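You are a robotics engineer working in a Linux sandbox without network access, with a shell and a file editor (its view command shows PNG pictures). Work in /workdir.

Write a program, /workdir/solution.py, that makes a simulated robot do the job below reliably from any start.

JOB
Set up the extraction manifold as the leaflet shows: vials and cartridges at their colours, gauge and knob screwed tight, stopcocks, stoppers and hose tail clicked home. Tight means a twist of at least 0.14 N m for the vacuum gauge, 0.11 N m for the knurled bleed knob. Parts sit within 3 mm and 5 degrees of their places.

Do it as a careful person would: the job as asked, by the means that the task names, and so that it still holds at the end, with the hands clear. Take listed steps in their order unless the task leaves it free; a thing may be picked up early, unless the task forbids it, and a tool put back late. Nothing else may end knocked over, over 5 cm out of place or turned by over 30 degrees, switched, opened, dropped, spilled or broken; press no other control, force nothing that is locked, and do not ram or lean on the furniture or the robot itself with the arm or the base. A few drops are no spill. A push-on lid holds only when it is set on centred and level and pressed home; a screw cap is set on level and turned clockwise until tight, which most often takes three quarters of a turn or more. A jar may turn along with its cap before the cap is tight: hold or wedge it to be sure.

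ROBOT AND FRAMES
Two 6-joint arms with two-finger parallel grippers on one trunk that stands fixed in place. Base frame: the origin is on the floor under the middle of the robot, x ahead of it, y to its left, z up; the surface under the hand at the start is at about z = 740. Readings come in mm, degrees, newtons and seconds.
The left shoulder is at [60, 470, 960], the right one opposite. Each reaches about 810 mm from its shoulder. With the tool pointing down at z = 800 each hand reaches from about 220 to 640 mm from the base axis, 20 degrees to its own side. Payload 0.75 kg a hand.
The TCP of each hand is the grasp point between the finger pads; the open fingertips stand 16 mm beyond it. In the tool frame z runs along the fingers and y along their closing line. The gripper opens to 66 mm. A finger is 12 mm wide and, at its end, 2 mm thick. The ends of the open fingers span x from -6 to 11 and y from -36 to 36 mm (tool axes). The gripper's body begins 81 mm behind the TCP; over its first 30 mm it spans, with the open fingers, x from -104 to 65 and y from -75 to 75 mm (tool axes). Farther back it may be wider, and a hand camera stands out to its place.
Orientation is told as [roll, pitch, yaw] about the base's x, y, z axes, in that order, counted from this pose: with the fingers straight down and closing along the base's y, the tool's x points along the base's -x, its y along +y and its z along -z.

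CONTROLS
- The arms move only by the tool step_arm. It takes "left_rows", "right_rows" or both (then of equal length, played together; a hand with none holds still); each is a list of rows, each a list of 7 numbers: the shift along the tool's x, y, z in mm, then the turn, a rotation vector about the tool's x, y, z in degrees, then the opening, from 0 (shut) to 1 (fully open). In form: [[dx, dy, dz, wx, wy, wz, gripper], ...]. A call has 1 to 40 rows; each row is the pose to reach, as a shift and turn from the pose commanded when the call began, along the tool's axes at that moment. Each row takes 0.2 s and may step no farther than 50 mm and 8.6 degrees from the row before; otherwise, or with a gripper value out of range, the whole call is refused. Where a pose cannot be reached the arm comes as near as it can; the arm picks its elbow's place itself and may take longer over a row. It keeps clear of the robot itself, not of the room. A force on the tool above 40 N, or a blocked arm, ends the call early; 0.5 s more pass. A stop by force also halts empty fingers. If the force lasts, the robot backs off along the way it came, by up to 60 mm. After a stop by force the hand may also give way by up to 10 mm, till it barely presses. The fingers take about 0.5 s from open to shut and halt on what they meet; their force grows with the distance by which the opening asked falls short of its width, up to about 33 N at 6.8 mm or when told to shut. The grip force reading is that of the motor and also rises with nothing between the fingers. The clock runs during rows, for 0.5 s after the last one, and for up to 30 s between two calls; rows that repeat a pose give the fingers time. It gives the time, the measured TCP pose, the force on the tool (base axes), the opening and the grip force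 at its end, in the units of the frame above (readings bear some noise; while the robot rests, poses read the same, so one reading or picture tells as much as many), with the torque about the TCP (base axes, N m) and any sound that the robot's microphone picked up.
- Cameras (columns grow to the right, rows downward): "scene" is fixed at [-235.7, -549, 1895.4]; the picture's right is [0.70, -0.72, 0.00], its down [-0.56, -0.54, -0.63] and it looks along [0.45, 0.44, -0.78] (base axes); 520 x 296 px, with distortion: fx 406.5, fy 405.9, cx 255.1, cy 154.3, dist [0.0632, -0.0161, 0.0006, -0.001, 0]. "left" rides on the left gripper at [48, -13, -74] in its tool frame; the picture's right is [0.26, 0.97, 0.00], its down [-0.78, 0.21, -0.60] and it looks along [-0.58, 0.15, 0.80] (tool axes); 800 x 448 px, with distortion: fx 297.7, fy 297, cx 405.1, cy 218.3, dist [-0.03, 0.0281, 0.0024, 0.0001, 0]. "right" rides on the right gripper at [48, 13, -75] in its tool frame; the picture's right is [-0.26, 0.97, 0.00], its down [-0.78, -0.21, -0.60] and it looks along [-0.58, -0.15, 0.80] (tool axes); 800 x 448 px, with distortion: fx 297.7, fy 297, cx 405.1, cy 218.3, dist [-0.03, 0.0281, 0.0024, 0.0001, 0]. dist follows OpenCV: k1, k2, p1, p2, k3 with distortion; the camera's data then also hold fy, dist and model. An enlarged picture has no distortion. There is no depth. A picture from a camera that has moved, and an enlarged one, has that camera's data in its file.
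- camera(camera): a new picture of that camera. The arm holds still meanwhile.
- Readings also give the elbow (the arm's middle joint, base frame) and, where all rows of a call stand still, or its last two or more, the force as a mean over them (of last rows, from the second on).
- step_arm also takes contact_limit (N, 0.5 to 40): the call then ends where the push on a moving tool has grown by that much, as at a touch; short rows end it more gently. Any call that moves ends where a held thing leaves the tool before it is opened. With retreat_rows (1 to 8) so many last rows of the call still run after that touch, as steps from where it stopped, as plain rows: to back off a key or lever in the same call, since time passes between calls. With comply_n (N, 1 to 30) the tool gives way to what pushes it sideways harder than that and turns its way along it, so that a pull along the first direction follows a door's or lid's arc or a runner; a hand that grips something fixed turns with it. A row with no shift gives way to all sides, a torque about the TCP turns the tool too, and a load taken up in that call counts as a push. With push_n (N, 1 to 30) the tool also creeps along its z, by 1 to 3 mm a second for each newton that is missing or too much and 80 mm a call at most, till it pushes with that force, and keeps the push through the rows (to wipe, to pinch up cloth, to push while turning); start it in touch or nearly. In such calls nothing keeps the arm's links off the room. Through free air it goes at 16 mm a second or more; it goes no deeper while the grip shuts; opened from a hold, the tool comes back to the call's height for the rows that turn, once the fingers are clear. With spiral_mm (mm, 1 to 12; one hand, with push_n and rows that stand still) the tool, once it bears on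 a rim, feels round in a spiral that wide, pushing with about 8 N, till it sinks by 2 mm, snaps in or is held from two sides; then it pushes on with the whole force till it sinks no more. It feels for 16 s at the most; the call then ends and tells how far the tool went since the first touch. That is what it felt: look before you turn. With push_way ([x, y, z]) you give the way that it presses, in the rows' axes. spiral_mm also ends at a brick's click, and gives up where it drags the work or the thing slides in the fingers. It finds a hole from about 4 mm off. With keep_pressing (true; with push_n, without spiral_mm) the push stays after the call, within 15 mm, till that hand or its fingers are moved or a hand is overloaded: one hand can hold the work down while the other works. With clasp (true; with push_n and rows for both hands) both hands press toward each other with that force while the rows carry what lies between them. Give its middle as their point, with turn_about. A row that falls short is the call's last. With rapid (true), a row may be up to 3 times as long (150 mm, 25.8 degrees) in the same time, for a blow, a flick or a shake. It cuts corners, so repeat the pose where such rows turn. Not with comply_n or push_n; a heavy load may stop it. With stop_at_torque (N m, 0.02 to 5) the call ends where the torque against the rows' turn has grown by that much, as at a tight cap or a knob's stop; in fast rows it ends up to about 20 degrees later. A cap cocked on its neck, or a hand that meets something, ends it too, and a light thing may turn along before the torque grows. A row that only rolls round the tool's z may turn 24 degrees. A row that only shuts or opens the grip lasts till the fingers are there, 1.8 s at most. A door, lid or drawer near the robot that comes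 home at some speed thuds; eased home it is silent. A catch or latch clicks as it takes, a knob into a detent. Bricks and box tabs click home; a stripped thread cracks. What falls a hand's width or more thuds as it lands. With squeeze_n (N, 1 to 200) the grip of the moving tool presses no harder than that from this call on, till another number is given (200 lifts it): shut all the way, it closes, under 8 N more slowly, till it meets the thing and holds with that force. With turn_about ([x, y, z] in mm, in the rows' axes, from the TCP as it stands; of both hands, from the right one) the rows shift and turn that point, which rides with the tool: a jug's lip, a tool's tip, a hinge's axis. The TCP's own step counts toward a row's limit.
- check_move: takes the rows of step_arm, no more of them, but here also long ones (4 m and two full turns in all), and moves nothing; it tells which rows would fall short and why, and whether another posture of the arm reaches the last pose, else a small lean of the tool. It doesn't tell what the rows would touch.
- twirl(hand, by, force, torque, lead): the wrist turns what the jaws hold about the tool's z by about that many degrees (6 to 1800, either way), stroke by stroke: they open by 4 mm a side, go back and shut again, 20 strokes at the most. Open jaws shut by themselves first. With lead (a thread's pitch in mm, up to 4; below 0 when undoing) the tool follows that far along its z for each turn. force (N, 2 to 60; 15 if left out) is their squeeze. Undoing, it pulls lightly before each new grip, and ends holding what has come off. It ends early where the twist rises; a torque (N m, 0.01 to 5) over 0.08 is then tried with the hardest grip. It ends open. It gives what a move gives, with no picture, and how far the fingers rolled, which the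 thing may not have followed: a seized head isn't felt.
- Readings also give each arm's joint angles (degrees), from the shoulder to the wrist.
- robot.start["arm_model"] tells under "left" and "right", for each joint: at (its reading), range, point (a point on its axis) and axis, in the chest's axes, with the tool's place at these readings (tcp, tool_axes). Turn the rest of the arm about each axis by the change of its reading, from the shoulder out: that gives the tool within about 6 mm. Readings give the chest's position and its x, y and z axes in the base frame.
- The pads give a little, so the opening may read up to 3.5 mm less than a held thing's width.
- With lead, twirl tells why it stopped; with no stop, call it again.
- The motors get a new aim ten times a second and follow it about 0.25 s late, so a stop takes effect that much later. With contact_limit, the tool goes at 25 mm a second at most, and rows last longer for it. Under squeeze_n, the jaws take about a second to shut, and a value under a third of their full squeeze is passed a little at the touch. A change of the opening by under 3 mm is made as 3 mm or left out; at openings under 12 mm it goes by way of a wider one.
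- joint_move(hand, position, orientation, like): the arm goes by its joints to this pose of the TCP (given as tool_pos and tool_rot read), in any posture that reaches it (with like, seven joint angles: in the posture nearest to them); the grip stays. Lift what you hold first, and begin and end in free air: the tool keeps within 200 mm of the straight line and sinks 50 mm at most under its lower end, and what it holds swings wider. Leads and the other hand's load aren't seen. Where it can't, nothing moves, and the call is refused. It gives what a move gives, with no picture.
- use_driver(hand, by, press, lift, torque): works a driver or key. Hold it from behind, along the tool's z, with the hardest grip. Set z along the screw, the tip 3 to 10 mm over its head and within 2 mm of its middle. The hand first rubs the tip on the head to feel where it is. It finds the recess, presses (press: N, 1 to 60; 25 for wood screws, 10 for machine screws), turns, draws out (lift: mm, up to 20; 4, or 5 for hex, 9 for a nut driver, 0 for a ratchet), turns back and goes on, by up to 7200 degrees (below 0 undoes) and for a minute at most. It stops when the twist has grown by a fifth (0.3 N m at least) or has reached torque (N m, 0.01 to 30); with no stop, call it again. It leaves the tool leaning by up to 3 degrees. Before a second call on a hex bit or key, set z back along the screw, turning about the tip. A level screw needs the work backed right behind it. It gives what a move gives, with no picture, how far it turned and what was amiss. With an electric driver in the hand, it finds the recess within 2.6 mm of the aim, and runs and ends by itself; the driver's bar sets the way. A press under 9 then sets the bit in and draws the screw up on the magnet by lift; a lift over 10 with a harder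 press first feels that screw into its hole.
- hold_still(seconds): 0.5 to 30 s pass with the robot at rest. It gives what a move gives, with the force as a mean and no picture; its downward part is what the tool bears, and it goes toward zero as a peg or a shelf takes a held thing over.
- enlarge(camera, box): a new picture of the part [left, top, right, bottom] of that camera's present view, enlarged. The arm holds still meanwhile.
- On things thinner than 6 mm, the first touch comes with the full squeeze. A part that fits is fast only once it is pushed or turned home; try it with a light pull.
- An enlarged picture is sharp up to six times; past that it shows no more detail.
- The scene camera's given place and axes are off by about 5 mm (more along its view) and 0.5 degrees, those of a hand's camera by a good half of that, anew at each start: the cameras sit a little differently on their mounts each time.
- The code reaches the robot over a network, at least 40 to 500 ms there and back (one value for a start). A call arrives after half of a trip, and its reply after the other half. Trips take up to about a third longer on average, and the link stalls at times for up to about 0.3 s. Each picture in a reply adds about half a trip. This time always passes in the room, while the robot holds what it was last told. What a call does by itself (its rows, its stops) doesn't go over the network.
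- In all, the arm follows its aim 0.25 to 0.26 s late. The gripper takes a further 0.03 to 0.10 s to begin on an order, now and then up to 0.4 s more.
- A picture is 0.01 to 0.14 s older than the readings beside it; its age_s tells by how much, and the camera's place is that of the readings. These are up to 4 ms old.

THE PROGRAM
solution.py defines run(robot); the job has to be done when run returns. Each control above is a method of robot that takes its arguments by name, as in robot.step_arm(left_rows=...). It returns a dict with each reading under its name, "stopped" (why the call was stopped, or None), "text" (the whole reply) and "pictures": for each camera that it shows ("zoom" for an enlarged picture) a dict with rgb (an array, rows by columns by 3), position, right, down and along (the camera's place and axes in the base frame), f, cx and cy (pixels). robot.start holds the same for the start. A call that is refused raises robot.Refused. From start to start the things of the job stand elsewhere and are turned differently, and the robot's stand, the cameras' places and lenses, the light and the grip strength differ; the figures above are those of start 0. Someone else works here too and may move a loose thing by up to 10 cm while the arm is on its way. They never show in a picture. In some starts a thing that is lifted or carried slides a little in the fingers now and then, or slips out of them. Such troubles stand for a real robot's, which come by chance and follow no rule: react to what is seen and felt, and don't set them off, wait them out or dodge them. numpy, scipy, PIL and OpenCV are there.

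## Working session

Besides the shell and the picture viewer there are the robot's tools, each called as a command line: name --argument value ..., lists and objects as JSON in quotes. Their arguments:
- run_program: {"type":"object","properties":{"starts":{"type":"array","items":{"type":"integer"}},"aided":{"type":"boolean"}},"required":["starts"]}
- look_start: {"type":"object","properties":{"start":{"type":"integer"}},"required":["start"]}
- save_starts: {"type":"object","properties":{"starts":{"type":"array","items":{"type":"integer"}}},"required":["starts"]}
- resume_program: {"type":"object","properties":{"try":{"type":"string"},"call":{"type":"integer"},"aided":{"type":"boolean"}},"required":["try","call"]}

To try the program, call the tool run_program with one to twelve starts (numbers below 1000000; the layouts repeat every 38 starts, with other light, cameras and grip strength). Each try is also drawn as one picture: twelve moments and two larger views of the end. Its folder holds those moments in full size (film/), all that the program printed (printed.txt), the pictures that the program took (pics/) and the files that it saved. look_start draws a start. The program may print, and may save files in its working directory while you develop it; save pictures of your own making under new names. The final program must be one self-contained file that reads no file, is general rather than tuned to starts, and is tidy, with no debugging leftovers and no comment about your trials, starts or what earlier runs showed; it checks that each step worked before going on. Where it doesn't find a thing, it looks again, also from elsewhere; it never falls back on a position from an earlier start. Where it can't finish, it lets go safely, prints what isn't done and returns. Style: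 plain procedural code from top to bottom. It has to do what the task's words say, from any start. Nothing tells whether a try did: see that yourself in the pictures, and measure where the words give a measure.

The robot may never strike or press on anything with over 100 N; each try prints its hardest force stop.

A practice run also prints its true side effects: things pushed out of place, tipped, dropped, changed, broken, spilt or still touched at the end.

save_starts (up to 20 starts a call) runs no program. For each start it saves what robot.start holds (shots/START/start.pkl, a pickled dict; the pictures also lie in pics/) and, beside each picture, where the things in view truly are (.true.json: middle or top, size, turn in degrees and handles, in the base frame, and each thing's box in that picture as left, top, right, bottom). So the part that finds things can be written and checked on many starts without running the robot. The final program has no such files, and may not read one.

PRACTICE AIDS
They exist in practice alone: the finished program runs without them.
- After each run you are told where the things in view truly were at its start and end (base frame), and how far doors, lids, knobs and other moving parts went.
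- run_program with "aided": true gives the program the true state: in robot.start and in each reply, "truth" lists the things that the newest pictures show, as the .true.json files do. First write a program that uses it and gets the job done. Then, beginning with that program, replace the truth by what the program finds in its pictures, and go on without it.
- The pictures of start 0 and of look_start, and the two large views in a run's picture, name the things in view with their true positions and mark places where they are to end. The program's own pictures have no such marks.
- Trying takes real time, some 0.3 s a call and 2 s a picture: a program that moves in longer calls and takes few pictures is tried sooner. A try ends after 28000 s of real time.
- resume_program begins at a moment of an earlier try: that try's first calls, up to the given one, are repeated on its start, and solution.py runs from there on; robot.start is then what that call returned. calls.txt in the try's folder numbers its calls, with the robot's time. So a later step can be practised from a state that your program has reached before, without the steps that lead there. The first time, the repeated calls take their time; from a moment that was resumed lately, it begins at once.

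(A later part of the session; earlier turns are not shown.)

```bash
cd /workdir && cat src/65_room.py src/70_survey.py
```

```text
# ------------------------------------------------------------------ keeping clear

FAR, TIP_BALLS = 60., 64
HAND_BODY = np.array([*[(x, y, -97, 17) for x in (-14, 18) for y in range(-60, 61, 20)],
                      *[(x, y, z, 19) for x in (-45, -68, -91) for y in (-10, 10) for z in (-100, -130)],
                      (48, -13, -82, 17), (48, 13, -82, 17), (30, 0, -110, 22),
                      (0, 0, -130, 42), (0, 0, -165, 42), (0, 0, -200, 38)], float)
STAND = Record(T=np.eye(4), shape=[block(600, 1400, 0, 835, (-115, 0)),
                                   *[block(300, 200, 835, 915, (10, y)) for y in (-470, 470)],
                                   *[drum(None, (70, 915), (70, 1000), at=(60, y)) for y in (-470, 470)]])
WALL = Record(T=np.eye(4), shape=[block(200, 3000, 0, 1300, (980, 0))])


@lru_cache(64)
def hand_balls(width):
    """Balls (x, y, z, radius) that cover the gripper, in the tool's frame."""
    balls = []
    for z in (16.5, 11, 4, -4, -13, -24, -36, -46, -57, -68, -79):
        x0, x1, y0, y1 = (np.interp(-z, [-16.5, 38, 46, 57, 68, 80], sizes) for sizes in (
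            [-2.7, -21.3, -24, -26, -28, -28], [7.2, 18, 26, 34, 28, 26], [0, 5, 6, 6, 6, 6], [1.7, 25.7, 28, 31, 33, 33]))
        section = lattice(x1 - x0, y1 - y0, 3 if z > -10 else 4, 2, ((x0 + x1) / 2, (width + y0 + y1) / 2))
        balls += [(x, side * y, z, 0) for x, y in section for side in (-1, 1)]
    return np.vstack([balls, HAND_BODY])


def thing_balls(thing):
    """Balls that cover a thing, in its own frame."""
    balls = []
    for p in thing.shape:
        if p.solid and p.round:
            radius = min(p.half[0], p.half[2] + 3)
            rim = CIRCLE[::6] * (p.half[0] - radius) if p.half[0] > radius + 1 else np.zeros((1, 2))
            balls += [(*(p.middle[:2] + at), z, radius) for at in rim for z in np.linspace(p.low, p.high, 2 + int(p.half[2] / 8))]
        elif p.solid:
            outline = lattice(*2 * p.half[:2], *(2 + p.half[:2] // 8).astype(int), p.middle[:2], rim=True)
            balls += [(*at, z, 0) for at in outline for z in (p.low, p.high)]
    return np.array(balls)


def distance_to(thing, X):
    """Signed distance from points (n x 3) to a thing."""
    X = apply(inv(thing.T), X).astype(np.float32)
    least = np.full(len(X), 1e3, np.float32)
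    for p in thing.shape:
        if p.solid:
            x, y, z = abs(X - p.middle.astype(np.float32)).T
            if p.round:
                flat = np.hypot(x, y) - p.half[0]
            else:
                x, y = x - p.half[0], y - p.half[1]
                flat = np.hypot(x.clip(0), y.clip(0)) + np.maximum(x, y).clip(None, 0)
            z = z - p.half[2]
            least = np.minimum(least, np.hypot(flat.clip(0), z.clip(0)) + np.maximum(flat, z).clip(None, 0))
    return least


def bounds(thing):
    least, most = np.min([p.least for p in thing.shape], 0), np.max([p.most for p in thing.shape], 0)
    middle, half = apply(thing.T, (least + most) / 2), abs(thing.T[:3, :3]) @ (most - least) / 2
    return middle - half, middle + half


def clearance(X, radii, things, floor=TABLE):
    """For each set of balls (n x m x 3), its least distance from the things and the table, up to FAR."""
    radii = np.broadcast_to(np.float32(radii), X.shape[1])
    X = np.ascontiguousarray(np.moveaxis(X, 2, 0), np.float32)
    lowest, highest = (X - radii).min(2).T, (X + radii).max(2).T
    least = np.minimum(lowest[:, 2] - floor, FAR)
    for thing in things:
        low, high = np.float32(bounds(thing))
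        sets = np.flatnonzero(np.maximum(low - highest, lowest - high).max(1) < least)
        Y = X[:, sets]
        apart = (abs(Y - (low + high)[:, None, None] / 2) - (high - low)[:, None, None] / 2).max(0) - radii
        near = apart < least[sets, None]
        if near.any():
            apart[~near] = FAR
            apart[near] = distance_to(thing, Y[:, near].T) - radii[near.nonzero()[1]]
            least[sets] = np.minimum(least[sets], apart.min(1))
    return least


def obstacles(*but):
    held = [h.thing for h in S.held.values() if h]
    return [t for t in [STAND, WALL, *S.unknown, *S.things] if not any(t is b for b in [*but, *held])]


def arm_balls(hand, q, width=None, laden=True):
    """Balls that cover the forearm, the hand and what it holds: their middles (n x m x 3) and radii."""
    balls = hand_balls(S.width[hand] if width is None else width)
    held = S.held[hand]
    if held and laden:
        own = thing_balls(held.thing)
        balls = np.vstack([balls, np.c_[apply(held.grip, own[:, :3]), own[:, 3]]])
    points, _, T = chain(hand, q + joint_errors(hand, q))
    share = np.linspace(0, .85, 6)[:, None]
    forearm = points[:, 2:3] * (1 - share) + points[:, 3:4] * share
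    return np.concatenate([apply(T, balls[:, :3]), forearm], 1), np.r_[balls[:, 3], np.full(6, 36.)]


def room_at(hand, q, but=(), width=None, laden=True, split=False):
    """How much room the arm has at each of the joint angles q (n x 6); if split, the fingertips and the rest."""
    X, radii = arm_balls(hand, q, width, laden)
    things = obstacles(*but)
    tips, room = clearance(X[:, :TIP_BALLS], 0, things), clearance(X[:, TIP_BALLS:], radii[TIP_BALLS:], things)
    X, radii = X[:, ::4], radii[::4]
    points = chain(hand, q)[0]
    upper, offset = (points[:, 2] - points[:, 1])[:, None], X[:, :-2] - points[:, 1:2]
    share = np.clip(dot(offset, upper) / dot(upper, upper), 0, 1)[..., None]
    room = np.minimum(room, (norm(offset - share * upper) - radii[:-2]).min(1) - 45)
    Y, others = arm_balls(OTHER[hand], S.q[OTHER[hand]][None])
    Y, others = Y[0, ::5], others[::5]
    if not split and (np.maximum(Y.min(0) - X.max((0, 1)), X.min((0, 1)) - Y.max(0)) < 200).all():
        apart = np.sqrt(np.maximum(dot(X, X)[..., None] + dot(Y, Y) - 2 * X @ Y.T, 0)) - radii[:, None] - others
        room = np.minimum(room, apart.min((1, 2)) - 40)
    return (tips, room) if split else np.minimum(tips, room)


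def raised(hand, q, height):
    """Joint angles with the tool up to so much higher, drawn in toward the shoulder where it must be."""
    T = forward(hand, q)
    inward = unit((SHOULDER[hand] - T[:3, 3]) * [1, 1, 0])
    for up, back in ((1, 0), (1, .3), (1, .6), (.6, .6), (.3, .6)):
        higher = backward(hand, shift(*height * (up * EZ + back * inward)) @ T)
        if leeway(higher) > 0:
            return higher
    return q


def find_way(hand, goal, width, margin=22.):
    """Waypoints through free air from where the arm is to the goal."""
    start = S.q[hand]
    ends = room_at(hand, np.array([start, goal]), width=width)
    tips = forward(hand, np.array([start, goal]))[:, :3, 3]

    def free(a, b):
        q = np.linspace(a, b, 3 + int(abs(b - a) @ [20, 20, 16, 9, 9, 5]))
        need = np.minimum(margin, (ends - 2.5 + .2 * norm(forward(hand, q)[:, None, :3, 3] - tips)).min(1))
        return (room_at(hand, q, width=width) >= need).all()

    if free(start, goal):
        return [goal]
    for height in (50, 110, 180, 260):
        first, last = raised(hand, start, height), raised(hand, goal, height)
        for way in ([start, first, goal], [start, last, goal], [start, first, last, goal]):
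            if all(free(a, b) for a, b in zip(way[:-1], way[1:])):
                return way[1:]
    trees = [[[start]], [[goal]]]
    for turn_number in range(400):
        tree, other = trees[turn_number % 2], trees[1 - turn_number % 2]
        lure = np.clip((start + goal) / 2 + S.random.normal(size=6) * [.5, .5, .4, .5, .5, .9] - [0, .3, 0, 0, 0, 0], JOINT_LOW, JOINT_HIGH)
        branch = min(tree, key=lambda b: norm(b[-1] - lure))
        step = branch[-1] + (lure - branch[-1]) * min(1, S.random.uniform(.15, .8) / norm(lure - branch[-1]))
        if free(branch[-1], step):
            tree.append(branch + [step])
            meeting = min(other, key=lambda b: norm(b[-1] - step))
            if free(step, meeting[-1]):
                way = tree[-1] + meeting[::-1]
                return (way[::-1] if turn_number % 2 else way)[1:]
    raise Trouble(f"no free way for the {hand} arm")


def travel(hand, goal, opening=None, **pace):
    if leeway(goal) < -3 * DEG:
        raise Trouble(f"out of the {hand} arm's reach")
    reply = follow(hand, np.array(find_way(hand, goal, max(S.width[hand], opening or 0))), opening=opening, **pace)
    if reply["stopped"]:
        resync(hand)
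        raise Trouble(f"the {hand} arm was stopped on its way: {reply['stopped']}")


# ------------------------------------------------------------------ looking about

PICTURE = np.array([800, 448])
CLEAR_RAY = unit([0, -.42, 1])  # a line of sight, in the camera's frame, that passes well over the fingertips


def take_view(hand, points, zoom):
    """A new picture from a hand's camera, enlarged up to so many times about one or more points."""
    uv = pixels(S.lens[hand], apply(inv(tool(hand) @ mount(hand)), np.atleast_2d(points)))
    zoom = min(zoom, *(.72 * PICTURE / (np.ptp(uv, axis=0) + 1)))
    if zoom < 1.15:
        picture = S.robot.camera(camera=hand)["pictures"][hand]
    else:
        size = PICTURE / zoom
        corner = np.clip((uv.min(0) + uv.max(0) - size) / 2, 0, PICTURE - size)
        picture = S.robot.enlarge(camera=hand, box=np.r_[corner, corner + size].astype(int).tolist())["pictures"]["zoom"]
    q = backward_near(hand, picture_pose(picture) @ inv(S.given_mount[hand]), S.q[hand])
    return make_view(hand, picture, q if np.isfinite(q).all() else S.q[hand], S.width[hand])


def viewpoints(hand, point, distances, steepest=50, count=500, but=()):
    """Joint angles from which the camera has a free sight of a point, and the directions that it looks in."""
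    slant = steepest * DEG * np.sqrt(S.random.uniform(0, 1, count))
    R = (about(2, S.random.uniform(-np.pi, np.pi, count)) @ about(1, slant) @ about(2, S.random.uniform(-np.pi, np.pi, count))
         @ TOOL_DOWN @ swing(mount(hand)[:3, :3] @ CLEAR_RAY, EZ))
    sight = R @ mount(hand)[:3, :3] @ CLEAR_RAY
    eye = point - sight * S.random.uniform(*distances, count)[:, None]
    q = joints_for(hand, pose(R, eye - R @ mount(hand)[:3, 3]))
    good = np.flatnonzero((leeway(q) > 4 * DEG) & (abs(q[:, 3]) < 110 * DEG))
    if len(good):
        line = np.linspace(point - 25 * sight[good], eye[good], 30, axis=1)
        good = good[(room_at(hand, q[good]) > 30) & (clearance(line, 0, obstacles(*S.unknown, *but)) > 4)]
    return q[good], sight[good]


def effort(hand, q):
    return (abs(q - S.q[hand]) * [2, 2, 1.5, 1, 1, .7]).max(-1)


def view_point(hand, point, distances, zoom, unlike=(), steepest=50, but=(), best=0):
    """Looks at a point from a handy place, in a direction unlike those given. None if the arm can't."""
    q, sight = viewpoints(hand, point, distances, steepest, but=but)
    if len(q) == 0:
        return None
    cost = effort(hand, q) + (5 if best else 1.5) * abs(angle_between(sight, -EZ) - best * DEG)
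    for earlier in unlike:
        cost = cost + 8 * np.maximum(40 * DEG - angle_between(sight, earlier), 0)
    travel(hand, q[cost.argmin()], dwell=1)
    view = take_view(hand, point, zoom)
    view.sight = sight[cost.argmin()]
    return view


def table_gain(views):
    """The factors that turn the table's colour in these views into the usual one."""
    colours = []
    for view in views:
        spots = np.c_[lattice(300, 700, 30, 60, (430, 250 * SIDE[view.hand])), np.full(1800, TABLE)]
        uv = pixels(view, apply(inv(camera_of(view)), spots))
        colours.append(sample(view.rgb, uv)[look_up(view.hidden, uv, 1) == 0] + 1.)
    colours = np.vstack(colours)
    colours = colours[colours.sum(1) > np.percentile(colours.sum(1), 35)]
    blueness = colours[:, 2] / colours[:, 0]
    return TABLE_TINT / np.median(colours[blueness > np.percentile(blueness, 45)], 0)


def sight_fingers(hand):
    """Tells from the open fingertips how the camera sits on the hand."""
    view = take_view(hand, apply(tool(hand), [2, 0, 12]), 2.6)
    view.hidden = view.blank
    blades = [finger(side, view.width)[0] for side in (-1, 1)]
    fit = fit_shape([view], [mount(hand)], blades, np.eye(4), spread(np.eye(4), 6, .3), (60, 30, 12, 6, 3, 2))
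    if fit.share > .65:
        note_sighting(view, None, inv(mount(hand)) @ fit.T, fit.firmness)
        calibrate()
    return fit.share > .65


def settle(plate, T, height=TABLE, exact=True):
    """Notes that a plate has come to rest in a new place."""
    plate.T = level(*T[:2, 3], height, yaw_of(T))
    plate.stay = Record(T=plate.T, height=height, slack=spread(plate.T, [100, 100, .3 if exact else 2], [.1, .1, 50] if exact else [1, 1, 50]))


def seek_plate(kind, view, region, height=TABLE):
    """The best fit of a plate to one view, or None."""
    camera = camera_of(view)
    probes = [(stuff, weight, z + height, points) for stuff, weight, z, points in PATTERNS[kind]]
    fits = []
    for x, y, yaw, score in vote([view], probes, region, 4, np.arange(72) * 5 * DEG, 2, 40):
        for half_turn in (0, np.pi) if kind == "tray" else (0,):
            if score > .7:
                T = level(x, y, height, yaw + half_turn)
                fits.append(fit_shape([view], [camera], SHAPES[kind], T, spread(T, [15, 15, 30], 4), (14, 9, 5, 3, 2)))
    others = [t for t in S.things if t.kind in PLATES and t.kind != kind and t.T[2, 3] > height - 30]
    fits = [f for f in fits if f.counts[0] > 50 and f.share > (.7 if kind in ("cover", "carrier") else .55)
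            and abs(f.T[2, 3] - height) < 30 and all(norm(f.T[:2, 3] - t.T[:2, 3]) > 70 for t in others)]
    return max(fits, key=lambda f: f.share * f.counts[0] ** .3, default=None)


def record(view, plate, fit):
    note_sighting(view, plate, inv(camera_of(view)) @ fit.T, fit.firmness)
    calibrate()
    for thing in S.things:
        if thing.kind in PLATES:
            thing.T = thing.stay.T


def sight_plate(view, plate):
    """Finds a known plate in a view and calibrates with it; tells whether it was seen."""
    wide = not S.calibrated
    fit = fit_shape([view], [camera_of(view)], plate.shape, plate.T, spread(plate.T, 12, 3), (20, 12, 6, 3, 2) if wide else (8, 4, 2))
    if fit.share < .55 and fit.counts[0] > 50:
        fit = seek_plate(plate.kind, view, plate.T[:2, 3] + [[-120], [120]], plate.stay.height) or fit
    seen = fit.share > .55 and fit.counts[0] > 50 and norm(gap(plate.T, fit.T)[3:]) < 9 * DEG
    if seen:
        record(view, plate, fit)
    note("sight", view.hand, plate.kind, fit.share, fit.counts[0], S.sightings[-1].misfit, gap(plate.T, fit.T) * [1, 1, 1, 57, 57, 57])
    return seen


def known(kind):
    return [t for t in S.things if t.kind == kind]


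def middle_of(thing):
    return apply(thing.T, thing.shape[0].middle + [0, 0, thing.shape[0].half[2]] if thing.kind in PLATES else [0, 0, HEIGHT[thing.kind] / 2])


def find_plates():
    """Overlooks the bench from high up till the four plates are found."""
    spots = {"left": [(420, 560), (430, 200), (600, 450), (300, 450), (480, 0), (450, 750)],
             "right": [(400, -200), (450, 50), (500, -350), (350, -80), (450, 200), (300, -300)]}
    for hand in HANDS:
        views = [view_point(hand, np.array([*spot, TABLE]), (430, 480), 1, steepest=25) for spot in spots[hand][:2]]
        learn_colours(hand, table_gain([v for v in views if v]))
        for spot in spots[hand]:
            if sight_fingers(hand):
                break
            view_point(hand, np.array([*spot, TABLE]), (300, 400), 1, steepest=25)
        S.views += [v for v in views if v]
    for attempt in range(12):
        for kind in PLATES:
            if not known(kind):
                fits = [(seek_plate(kind, v, BENCH), v) for v in S.views[-4 if attempt == 0 else -2:]]
                fits = [(fit, v) for fit, v in fits if fit]
                if fits:
                    fit, view = max(fits, key=lambda f: f[0].share * f[0].counts[0] ** .3)
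                    plate = Record(kind=kind, shape=SHAPES[kind], home=None, tried=[])
                    settle(plate, fit.T)
                    S.things.append(plate)
                    note("found", kind, attempt, view.hand, fit.share, fit.counts, fit.T[:3, 3], yaw_of(fit.T) / DEG)
                    record(view, plate, fit)
        if all(known(kind) for kind in PLATES):
            return
        for hand in HANDS:
            spot = spots[hand][(attempt + 2) % 6]
            S.views.append(view_point(hand, np.array([*spot, TABLE]), (330, 480), 1, steepest=30) or S.views[-1])
    raise Trouble("not found: " + ", ".join(kind for kind in PLATES if not known(kind)))


def calibrate_arm(hand, count):
    """Looks at the plates from many postures, each as unlike the earlier ones as can be."""
    plates = [t for t in S.things if t.kind in PLATES]
    choices = [(plate, q) for plate in plates
               for q in viewpoints(hand, middle_of(plate), (190, 300), 50, 400, [plate])[0][:80]]
    if not choices:
        return
    angles = np.array([q for _, q in choices]) * [1.5, 1.5, 1.5, 1, 1, .6]
    picks = [int(effort(hand, np.array([q for _, q in choices])).argmin())]
    while len(picks) < count:
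        taken = np.array([sum(choices[k][0] is plate for k in picks) for plate, _ in choices])
        picks.append(int((norm(angles[:, None] - angles[picks]).min(1) / (1 + .3 * taken)).argmax()))
    while picks:
        plate, q = choices[picks.pop(int(np.argmin([effort(hand, choices[k][1]) for k in picks])))]
        travel(hand, q, dwell=1)
        view = take_view(hand, middle_of(plate), 1.6)
        sight_plate(view, plate)
        S.views.append(view)


def recalibrate():
    """Goes through all views again, now that it is known well where each plate should show in them."""
    fingers = [s for s in S.sightings if not s.plate]
    plates = [t for t in S.things if t.kind in PLATES]

    def fits(plate, T, reaches):
        for view in S.views:
            camera = camera_of(view)
            X = apply(inv(camera), middle_of(plate))
            if 60 < X[2] < 450 and not look_up(view.hidden, pixels(view, X[None]), 1)[0]:
                yield view, fit_shape([view], [camera], plate.shape, T, spread(T, 8, 2), reaches)

    tray = known("tray")[0]
    settle(tray, max((tray.T, tray.T @ level(0, 0, 0, np.pi)), key=lambda T: sum(f.share for _, f in fits(tray, T, (8, 4, 2)))))
    for reaches in ((16, 9, 5, 3, 2), (6, 3, 2)):
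        S.sightings = list(fingers)
        for plate in plates:
            for view, fit in fits(plate, plate.T, reaches):
                if fit.share > .63 and fit.counts[0] > 80:
                    note_sighting(view, plate, inv(camera_of(view)) @ fit.T, fit.firmness)
        calibrate(5)
        for plate in plates:
            plate.T = plate.stay.T
        note("misfit", len(S.sightings), np.percentile([s.misfit for s in S.sightings], [50, 80, 100]))


PARKING = {hand: np.array([270., 560 * SIDE[hand], 1080]) for hand in HANDS}


def park(hand):
    travel(hand, joints_for(hand, pose(about(2, SIDE[hand] * .5) @ TOOL_DOWN, PARKING[hand])), dwell=0)


def begin(robot):
    start = robot.start
    S.__dict__.clear()
    S.robot, S.random = robot, np.random.default_rng(1)
    S.q, S.width, S.aim, S.gain, S.likeness = {}, {}, {}, {}, {}
    S.trim = {h: np.zeros((2, 6)) for h in HANDS}
    S.errors = {h: np.zeros(len(ARM_SLACK)) for h in HANDS}
    S.held, S.load = dict.fromkeys(HANDS), dict.fromkeys(HANDS, 0.)
    S.things, S.views, S.sightings, S.calibrated, S.grips = [], [], [], False, {}
    S.unknown = [Record(T=np.eye(4), shape=[block(700, 2000, 0, 875, (540, 0)), block(300, 1000, 0, 1025, (740, 150))])]
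    take_readings(start)
    S.opening = dict.fromkeys(HANDS, FULL_OPENING)
    S.given_mount = {h: inv(tool_reading(start, h)) @ picture_pose(start["pictures"][h]) for h in HANDS}
    S.lens = {h: Record(f=start["pictures"][h]["f"], centre=np.array([start["pictures"][h][c] for c in ("cx", "cy")])) for h in HANDS}
    for hand in HANDS:
        resync(hand)
    for hand in HANDS:
        park(hand)
```

```bash
cd /workdir && cat src/72_parts.py src/75_grips.py
```

```text
# ------------------------------------------------------------------ keeping track of the parts

SEARCH_ORDER = ["gauge", "knob", "cartridge", "vial", "stopcock", "stopper", "hose tail"]
ZONES = {"left": [(330, 260), (500, 300), (480, 520), (300, 720), (480, 740)],
         "right": [(300, -60), (470, 0), (620, -60), (620, -270), (460, -330), (290, -310)]}


def activate(hand):
    """Gets the other arm out of the way."""
    if norm(tool(OTHER[hand])[:3, 3] - PARKING[OTHER[hand]]) > 40:
        park(OTHER[hand])


def nearest_hand(point):
    """The hand that is at work, if it can look at the point closely; else the nearer one."""
    distance = {h: norm((point - SHOULDER[h])[:2]) - 90 * (norm(tool(h)[:3, 3] - PARKING[h]) > 40) for h in HANDS}
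    return min(HANDS, key=distance.get)


def overlook(hand, spots, distances=(300, 380)):
    activate(hand)
    views = []
    for spot in spots:
        view = view_point(hand, np.array([*spot, TABLE + 30]), distances, 1.8, [v.sight for v in views[-2:]], 55, S.things, 42)
        views += [view] if view else []
    return views


def close_views(point, count=2, zoom=3.5, but=(), distances=(170, 240), best=25):
    first = nearest_hand(point)
    for hand in (first, OTHER[first]):
        activate(hand)
        views = []
        for _ in range(count):
            view = view_point(hand, point, distances, zoom, [v.sight for v in views], 62, but, best)
            views += [view] if view else []
        if views:
            return views
    return []


def find_leaflet(views):
    """Puts the leaflet's stand among the things to keep clear of."""
    probes = [(stuff, weight, z + TABLE, points) for stuff, weight, z, points in PATTERNS["leaflet"]]
    fits = []
    for x, y, yaw, _ in vote(views, probes, np.array([[560, -300], [880, 560.]]), 5, np.arange(-130, -49, 3) * DEG, 3, 40):
        T = level(x, y, TABLE + 132.3, yaw) @ pose(LEAFLET_LEAN)
        fits.append(fit_shape(views, [camera_of(v) for v in views], SHAPES["leaflet"], T, spread(T, [25, 25, 2], [1, 1, 5]), (30, 16, 8, 4, 3), 3))
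    best = max(fits, key=lambda f: f.share * f.counts.sum() ** .3)
    note("leaflet", best.share, best.counts, best.T[:3, 3], best.T[:3, 2])
    if best.share > .4:
        S.things.append(Record(kind="leaflet", T=best.T, shape=SHAPES["leaflet"]))
    return best.share > .4


def table_top(views):
    """A map of the bench, in cells of 4 mm, that tells where the table's top is."""
    looks = (layer_map(views, "table", TABLE, BENCH[0], 4, (175, 378))[0] > .5).astype(np.uint8)
    _, labels, areas, _ = cv2.connectedComponentsWithStats(cv2.morphologyEx(looks, cv2.MORPH_OPEN, np.ones((5, 5), np.uint8)))
    large = (areas[labels, 4] > 600) & (labels > 0)
    return cv2.fillConvexPoly(0 * looks, cv2.convexHull(cv2.findNonZero(large.astype(np.uint8))), 1)


def take_fit(thing, fit):
    thing.T, thing.mode, thing.floor = fit.T, fit.mode, fit.height
    note("seen", thing.kind, fit.mode.name, fit.rating, middle_of(thing).round(), round(angle_between(fit.T[:3, 2], EZ) / DEG))


def inspect(kind, point, but=(), everywhere=False):
    """The fit of a part to close views of a place, or None if it isn't there."""
    tall = HEIGHT[kind] > 50
    views = close_views(point, 2, 2.2 if tall else 3.5, but, best=52 if tall and point[2] > TABLE + 35 else 30)
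    fits = seek_part(kind, views, point[:2] + [[-36], [36]], but, everywhere, 2) if views else []
    note("  inspect", kind, point.round(), [(f.mode.name, round(float(f.rating), 2)) for f in fits[:3]])
    return fits[0] if fits and fits[0].rating > .48 else None


def missing():
    kinds = sorted(RESTS, key=lambda kind: SEARCH_ORDER.index(family(kind)))
    return [kind for kind in kinds if len(known(kind)) < PART_COUNTS[kind]]


def collect_parts(views, region, sure, everywhere=False):
    """Adds the missing parts that the views show; fits that are rated under sure get a close look."""
    maps, doubtful = {}, []

    def vacant(fit):
        middle = apply(fit.T, [0, 0, HEIGHT[fit.kind] / 2])
        return fit.kind in missing() and not any(within(t, middle[:2], 3) for t in S.things if t.kind in RESTS)

    def add(fit, kind):
        S.things.append(Record(kind=kind, shape=SHAPES[kind], home=None, tried=[]))
        take_fit(S.things[-1], fit)

    for kind in missing():
        for fit in seek_part(kind, views, region, everywhere=everywhere, tries=4 + PART_COUNTS[kind], maps=maps):
            fit.kind = kind
            if fit.rating > sure and vacant(fit):
                add(fit, kind)
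            elif fit.rating > .17:
                doubtful.append(fit)
    tried = []
    for fit in sorted(doubtful, key=lambda f: -f.rating):
        point = apply(fit.T, [0, 0, HEIGHT[fit.kind] / 2])
        earlier = [p for kind, p in tried if kind == fit.kind]
        if vacant(fit) and len(earlier) < 2 + PART_COUNTS[fit.kind] and all(norm(p - point) > 25 for p in earlier):
            tried.append((fit.kind, point))
            closer = inspect(fit.kind, point, (), everywhere)
            if closer:
                add(closer, fit.kind)


def search(near=None):
    """Looks for the missing parts: first near a place, then all over the bench."""
    for attempt in range(0 if near is not None else 2, 5):
        if not missing():
            return
        if attempt < 2:
            size = 130 + 110 * attempt
            spots = near[:2] + CIRCLE[S.random.integers(9)::12 - 3 * attempt] * size * .5
            views, region = overlook(nearest_hand(near), spots, (260, 340)), np.clip(near[:2] + [[-size], [size]], *BENCH)
        else:
            views = [v for h in HANDS for v in overlook(h, ZONES[h] + S.random.normal(0, 35, (len(ZONES[h]), 2)), (260, 340))]
            region = BENCH
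        collect_parts(views, region, .7, near is not None and attempt != 2)


def survey():
    """Finds all things, and learns on the way where the hands and cameras truly are."""
    find_plates()
    far_views = []
    for hand, count in (("left", 12), ("right", 10)):
        activate(hand)
        calibrate_arm(hand, count)
        S.views += overlook(hand, ZONES[hand])
        for y in (110 * SIDE[hand], 280 * SIDE[hand]):
            far_views.append(view_point(hand, np.array([700., 170 + y, 880]), (380, 480), 1, steepest=75, but=S.unknown))
    S.calibrated = True
    recalibrate()
    if find_leaflet([v for v in far_views if v]):
        S.unknown[0].shape.pop()
    S.unknown[0].shape[0] = block(700, 2000, 0, TABLE + 95, (540, 0))
    S.table_top = table_top(S.views)
    collect_parts(S.views, BENCH, .55)
    S.views = []
    search()
    if not missing():
        S.unknown[0].shape.pop(0)
        S.unknown = [t for t in S.unknown if t.shape]


# ------------------------------------------------------------------ choosing grips

# Where each thing can be held: a round piece's radius, and its lower and upper end.
HOLDS = {"carrier": [(9, 58, 94)], "cover": [(11.9, 40, 61.5)], "vial": [(14.1, 50, 92)], "cartridge": [(11.35, 22, 78)],
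         "stopcock": [(5.95, 8, 37.5)], "stopper": [(6.5, 8, 24.5)], "hose tail": [(8, .5, 14), (5, 20, 38)],
         "knob": [(12.8, 12.5, 23)], "gauge": [(22, 15.6, 36)]}
AZIMUTHS = pose(about(2, np.arange(24) * 15 * DEG))
SET_DOWN = {"vial": ["upright", "lying"], "cartridge": ["lying"], "stopcock": ["lying"], "stopper": ["lying"],
            "gauge": ["upright", "lying"], "knob": ["upright", "lying"], "hose tail": ["upright", "leaning"]}
KEYED = ("stopcock", "cover", "carrier")
FINGERTIP, PAD_MIDDLE = 16.5, 1.8
CLOSED_BLADE = np.array([(x, z) for z in np.arange(FINGERTIP, -40, -2.5)
                         for x in np.linspace(-2.7 - .34 * (FINGERTIP - z), 7.2 + .2 * (FINGERTIP - z), 5 + int((FINGERTIP - z) / 6))])


def pad_length(G, radius, low, high):
    """How long a stretch of a piece's axis lies between the pads when the thing has the pose G in the tool's frame."""
    x, _, z = apply(G, np.arange(low + .25, high, .5)[:, None] * EZ).T
    return .5 * ((z < FINGERTIP - .5) & (z > -12) & (x > -2.7 - .2 * (FINGERTIP - z)) & (x < 7.2 + .15 * (FINGERTIP - z))).sum()


def grips_for(kind):
    """The ways to hold a kind of thing: its poses in the tool's frame, by grip and azimuth, with their costs."""
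    name = family(kind)
    if name in S.grips:
        return S.grips[name]
    found = []
    for radius, low, high in HOLDS[name]:
        wider = Record(T=np.eye(4), shape=[p for p in SHAPES[kind] if p.solid and abs(p.points[:, :2]).max() > radius + .6])
        balls = np.vstack([hand_balls(2 * radius + 1), *[np.insert(CLOSED_BLADE, [1, 2], [y, 0], 1) for y in (-radius - .5, radius + .5)]])
        azimuths = AZIMUTHS if name in KEYED else AZIMUTHS[:1]
        for tilt in np.arange(-6, 7) * 10 if kind in PLATES else np.arange(-15, 19) * 10:
            alike = []
            for depth in (1.5, 4, 8, 14) if abs(tilt % 180 - 90) < 70 else (8,):
                for height in np.linspace(low + 3, high - 3, 2 + int(min(high - low, 36) / 7)):
                    G = shift(PAD_MIDDLE, 0, FINGERTIP - depth) @ pose(about(1, np.pi + tilt * DEG)) @ shift(0, 0, -height)
                    length = pad_length(G, radius, low, high)
                    palm = apply(G, [[0, 0, 0], [0, 0, HEIGHT[kind]]])[:, 2].min()
                    if length >= 6 and palm > -62 and all(norm(G[:3, 3] - other[:3, 3]) > 3 for other in alike):
                        alike.append(G)
                        free = clearance(apply(inv(G @ azimuths), balls[:, :3]), balls[:, 3], [wider] * bool(wider.shape), -1e3) > 1.2
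                        cost = 14 / length + 1.2 / (depth * abs(np.cos(tilt * DEG)) * .5 + depth * .5 + 1) + (radius == 5)
                        if free.any():
                            found.append((G @ AZIMUTHS, np.where(free, cost, np.inf) + np.zeros(24), radius, tilt, height))
    S.grips[name] = Record(**dict(zip(("G", "cost", "radius", "tilt", "height"), map(np.array, zip(*found)))))
    return S.grips[name]


def opening_for(radius, play=7.):
    return min(FULL_OPENING, 2 * (radius + play))


def stand_off(kind, G):
    """How far the hand must draw back from a grip to be clear of the thing."""
    ends = apply(G, [[0, 0, 0], [0, 0, HEIGHT[kind]]])[..., 2].min(-1)
    return np.clip(FINGERTIP + 12 + HOLDS[family(kind)][0][0] * np.hypot(G[..., 0, 2], G[..., 1, 2]) - ends, 32, 100)


def rate_tools(hand, T, back, opening, lift, but):
    """Costs of tool poses T (n x 4 x 4) that the hand must reach from so far back and from above; inf where it can't."""
    cost, balls = np.full(len(T), np.inf), hand_balls(opening)
    good = np.flatnonzero((balls[:, :3] @ T[:, 2, :3].T + T[:, 2, 3] - balls[:, 3:] * 1.15).min(0) > TABLE + .2)
    good = good[leeway(backward(hand, T[good])) > 0]
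    T, back = T[good], np.broadcast_to(back, len(cost))[good]
    q = joints_for(hand, np.stack([T, T @ pose(p=-back[:, None] * EZ), shift(0, 0, lift) @ T]))
    free = leeway(q).min(0)
    keep = (free > 3 * DEG) & (abs(q - q[0]).max((0, 2)) < 50 * DEG)
    good, q, free = good[keep], q[:, keep], free[keep]
    if len(good):
        fingers, body = room_at(hand, q[0], but, opening, False, True)
        keep = (fingers > 0) & (body > 3)
        good, q, free, fingers, body = good[keep], q[:, keep], free[keep], fingers[keep], body[keep]
    if len(good):
        away = np.minimum(*[np.minimum(*room_at(hand, stop, but, opening, False, True)) for stop in q[1:]])
        stretch = np.maximum(42 * DEG - q[0, :, 2], 0) / (20 * DEG)
        cost[good] = np.where(away > 3, 3 / (fingers + 2) + 10 / (body + 1) + 8 / (abs(away) + 1) + stretch ** 2
                              + (np.maximum(14 * DEG - free, 0) / (8 * DEG)) ** 2 + (q[0, :, 3] / 2) ** 2, np.inf)
    return cost


def rate_grips(thing, poses, hand, allowed, lift=25.):
    """Costs (pose, grip, azimuth) of a hand's having the thing at the poses, with those grips that are allowed."""
    grips = grips_for(thing.kind)
    cost = np.full((len(poses), *grips.cost.shape), np.inf)
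    for radius in set(grips.radius):
        chosen = np.broadcast_to(allowed, grips.cost.shape) & (grips.radius == radius)[:, None]
        T = poses[:, None] @ inv(grips.G[chosen])
        back = np.tile(stand_off(thing.kind, grips.G[chosen]), len(poses))
        cost[:, chosen] = rate_tools(hand, T.reshape(-1, 4, 4), back, opening_for(radius), lift, [thing]).reshape(T.shape[:2])
    return cost


def place_on(plate, at, sunk, lift=25., mode=None, floor=None, cost=0.):
    """A place for a thing: its pose on a plate (None: in the base frame), how deep it goes in, and from how high."""
    return Record(plate=plate, at=at, sunk=sunk, lift=lift, mode=mode, floor=floor, cost=cost)


def pose_at(place):
    return place.plate.T @ place.at if place.plate else place.at


def free_holes(thing):
    """The places for a thing in those holes of the tray that are empty."""
    tray = known("tray")[0]
    holes = [place_on(tray, shift(x, y, TRAY_TOP) @ mode.T, mode.sunk, 25, mode, tray.T[2, 3] + TRAY_TOP)
             for mode in RESTS[thing.kind] if mode.sunk for x, y in TRAY_HOLES]
    others = [t for t in S.things if t.kind in RESTS and t is not thing]
    holes = [hole for hole in holes if not any(within(t, pose_at(hole)[:2, 3], 12) for t in others)]
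    return sorted(holes, key=lambda hole: norm(pose_at(hole)[:3, 3] - SHOULDER["left"]))


def free_spots(thing, count):
    """Some places for a thing on bare spots of the table and the tray."""
    spots = S.random.uniform(*BENCH, (6000, 2))
    ring = spots[:, None] + np.r_[[[0, 0]], CIRCLE[::3], CIRCLE[::6] / 2] * (HEIGHT[thing.kind] / 2 + 16)
    tray = known("tray")[0]
    on_tray = within(tray, ring, -2).all(1)
    floor = np.where(on_tray, tray.T[2, 3] + TRAY_TOP, TABLE)
    level_ground = look_up(S.table_top, (spots[:, None] + CIRCLE[::4] * (HEIGHT[thing.kind] / 2 + 30) - BENCH[0]) / 4, 0).all(1)
    X = np.concatenate([ring, np.broadcast_to(floor[:, None, None] + 5, (*ring.shape[:2], 1))], 2)
    room = clearance(X, 0, obstacles(thing), 0)
    apart = np.max([norm(spots - SHOULDER[h][:2]) for h in HANDS], 0)
    good = np.flatnonzero((on_tray | level_ground) & (room > 4))
    good = good[np.argsort(apart[good] + S.random.uniform(0, 160, len(good)))[:count]]
    modes = [m for m in RESTS[thing.kind] if m.name in SET_DOWN[family(thing.kind)]]
    return [place_on(None, level(*spots[k], floor[k], S.random.uniform(0, 2 * np.pi)) @ mode.T, 0, 25, mode, floor[k],
                     (mode.name != "upright") * 2 + on_tray[k] * 1.5)
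            for k in good for mode in [modes[S.random.integers(len(modes))]]]


def plan(thing, goal, holding=None):
    """The next move on a thing's way to its goal: the hand, its grip, and the place to take the thing to."""
    grips, keyed = grips_for(thing.kind), thing.kind in KEYED
    tilt = grips.tilt[:, None]
    setting = np.where(abs(tilt) <= 70, (tilt / 45) ** 2 + .5 * (tilt < 0), np.inf)

    def any_way_round(cost):
        return cost if keyed else cost.min(-1, keepdims=True)

    take = {h: grips.cost + rate_grips(thing, thing.T[None], h, np.isfinite(grips.cost))[0] for h in HANDS}
    deliver = {h: setting + any_way_round(rate_grips(thing, pose_at(goal)[None], h, np.isfinite(setting), goal.lift)[0]) for h in HANDS}
    for hand, G in thing.tried:
        take[hand] += 2 * np.exp(-(norm(gap(G, grips.G)[..., 3:]) / .4) ** 2)
    moves = [(cost.min(), h, cost, goal) for h in HANDS for cost in [take[h] + deliver[h]]]

    def by_way_of(stops):
        poses = np.array([pose_at(stop) for stop in stops])
        tools = {h: rate_grips(thing, poses, h, np.isfinite(np.minimum(take[h], deliver[h])).any(1, keepdims=True)) for h in HANDS}
        for k, stop in enumerate(stops):
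            for a in range(24 if keyed and stop.plate else 1):
                there = {h: np.roll(tools[h][k], a, -1) for h in HANDS}
                rest = min(30 + norm(poses[k, :2, 3] - pose_at(goal)[:2, 3]) / 50, *[(grips.cost + deliver[h] + there[h]).min() for h in HANDS])
                for h in HANDS:
                    cost = take[h] + any_way_round(there[h]) + (setting if stop.plate else 0)
                    yield cost.min() + stop.cost + rest + 1, h, cost, Record(**{**vars(stop), "at": stop.at @ AZIMUTHS[a]})

    for worth, count in ((9, 0), (16, 20), (24, 60)) if thing.kind in RESTS else ():
        if min(m[0] for m in moves) > worth:
            stops = free_spots(thing, count) if count else free_holes(thing)[:3] + [Record(**{**vars(goal), "cost": 2})] * keyed
            moves += by_way_of(stops) if stops else []
    total, hand, cost, place = min(moves, key=lambda m: m[0])
    if not np.isfinite(total):
        raise Trouble(f"no grip for the {thing.kind}")
    k, a = np.unravel_index(cost.argmin(), cost.shape)
    note("plan", thing.kind, hand, "tilt", grips.tilt[k], "height", grips.height[k], "grip", grips.cost[k, a], "take", take[hand][k, a], "total", total,
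         "direct", min(m[0] for m in moves[:2]), place is not goal and (place.mode and place.mode.name, pose_at(place)[:3, 3].round()))
    return Record(hand=hand, G=grips.G[k, a], radius=grips.radius[k], place=place)
```

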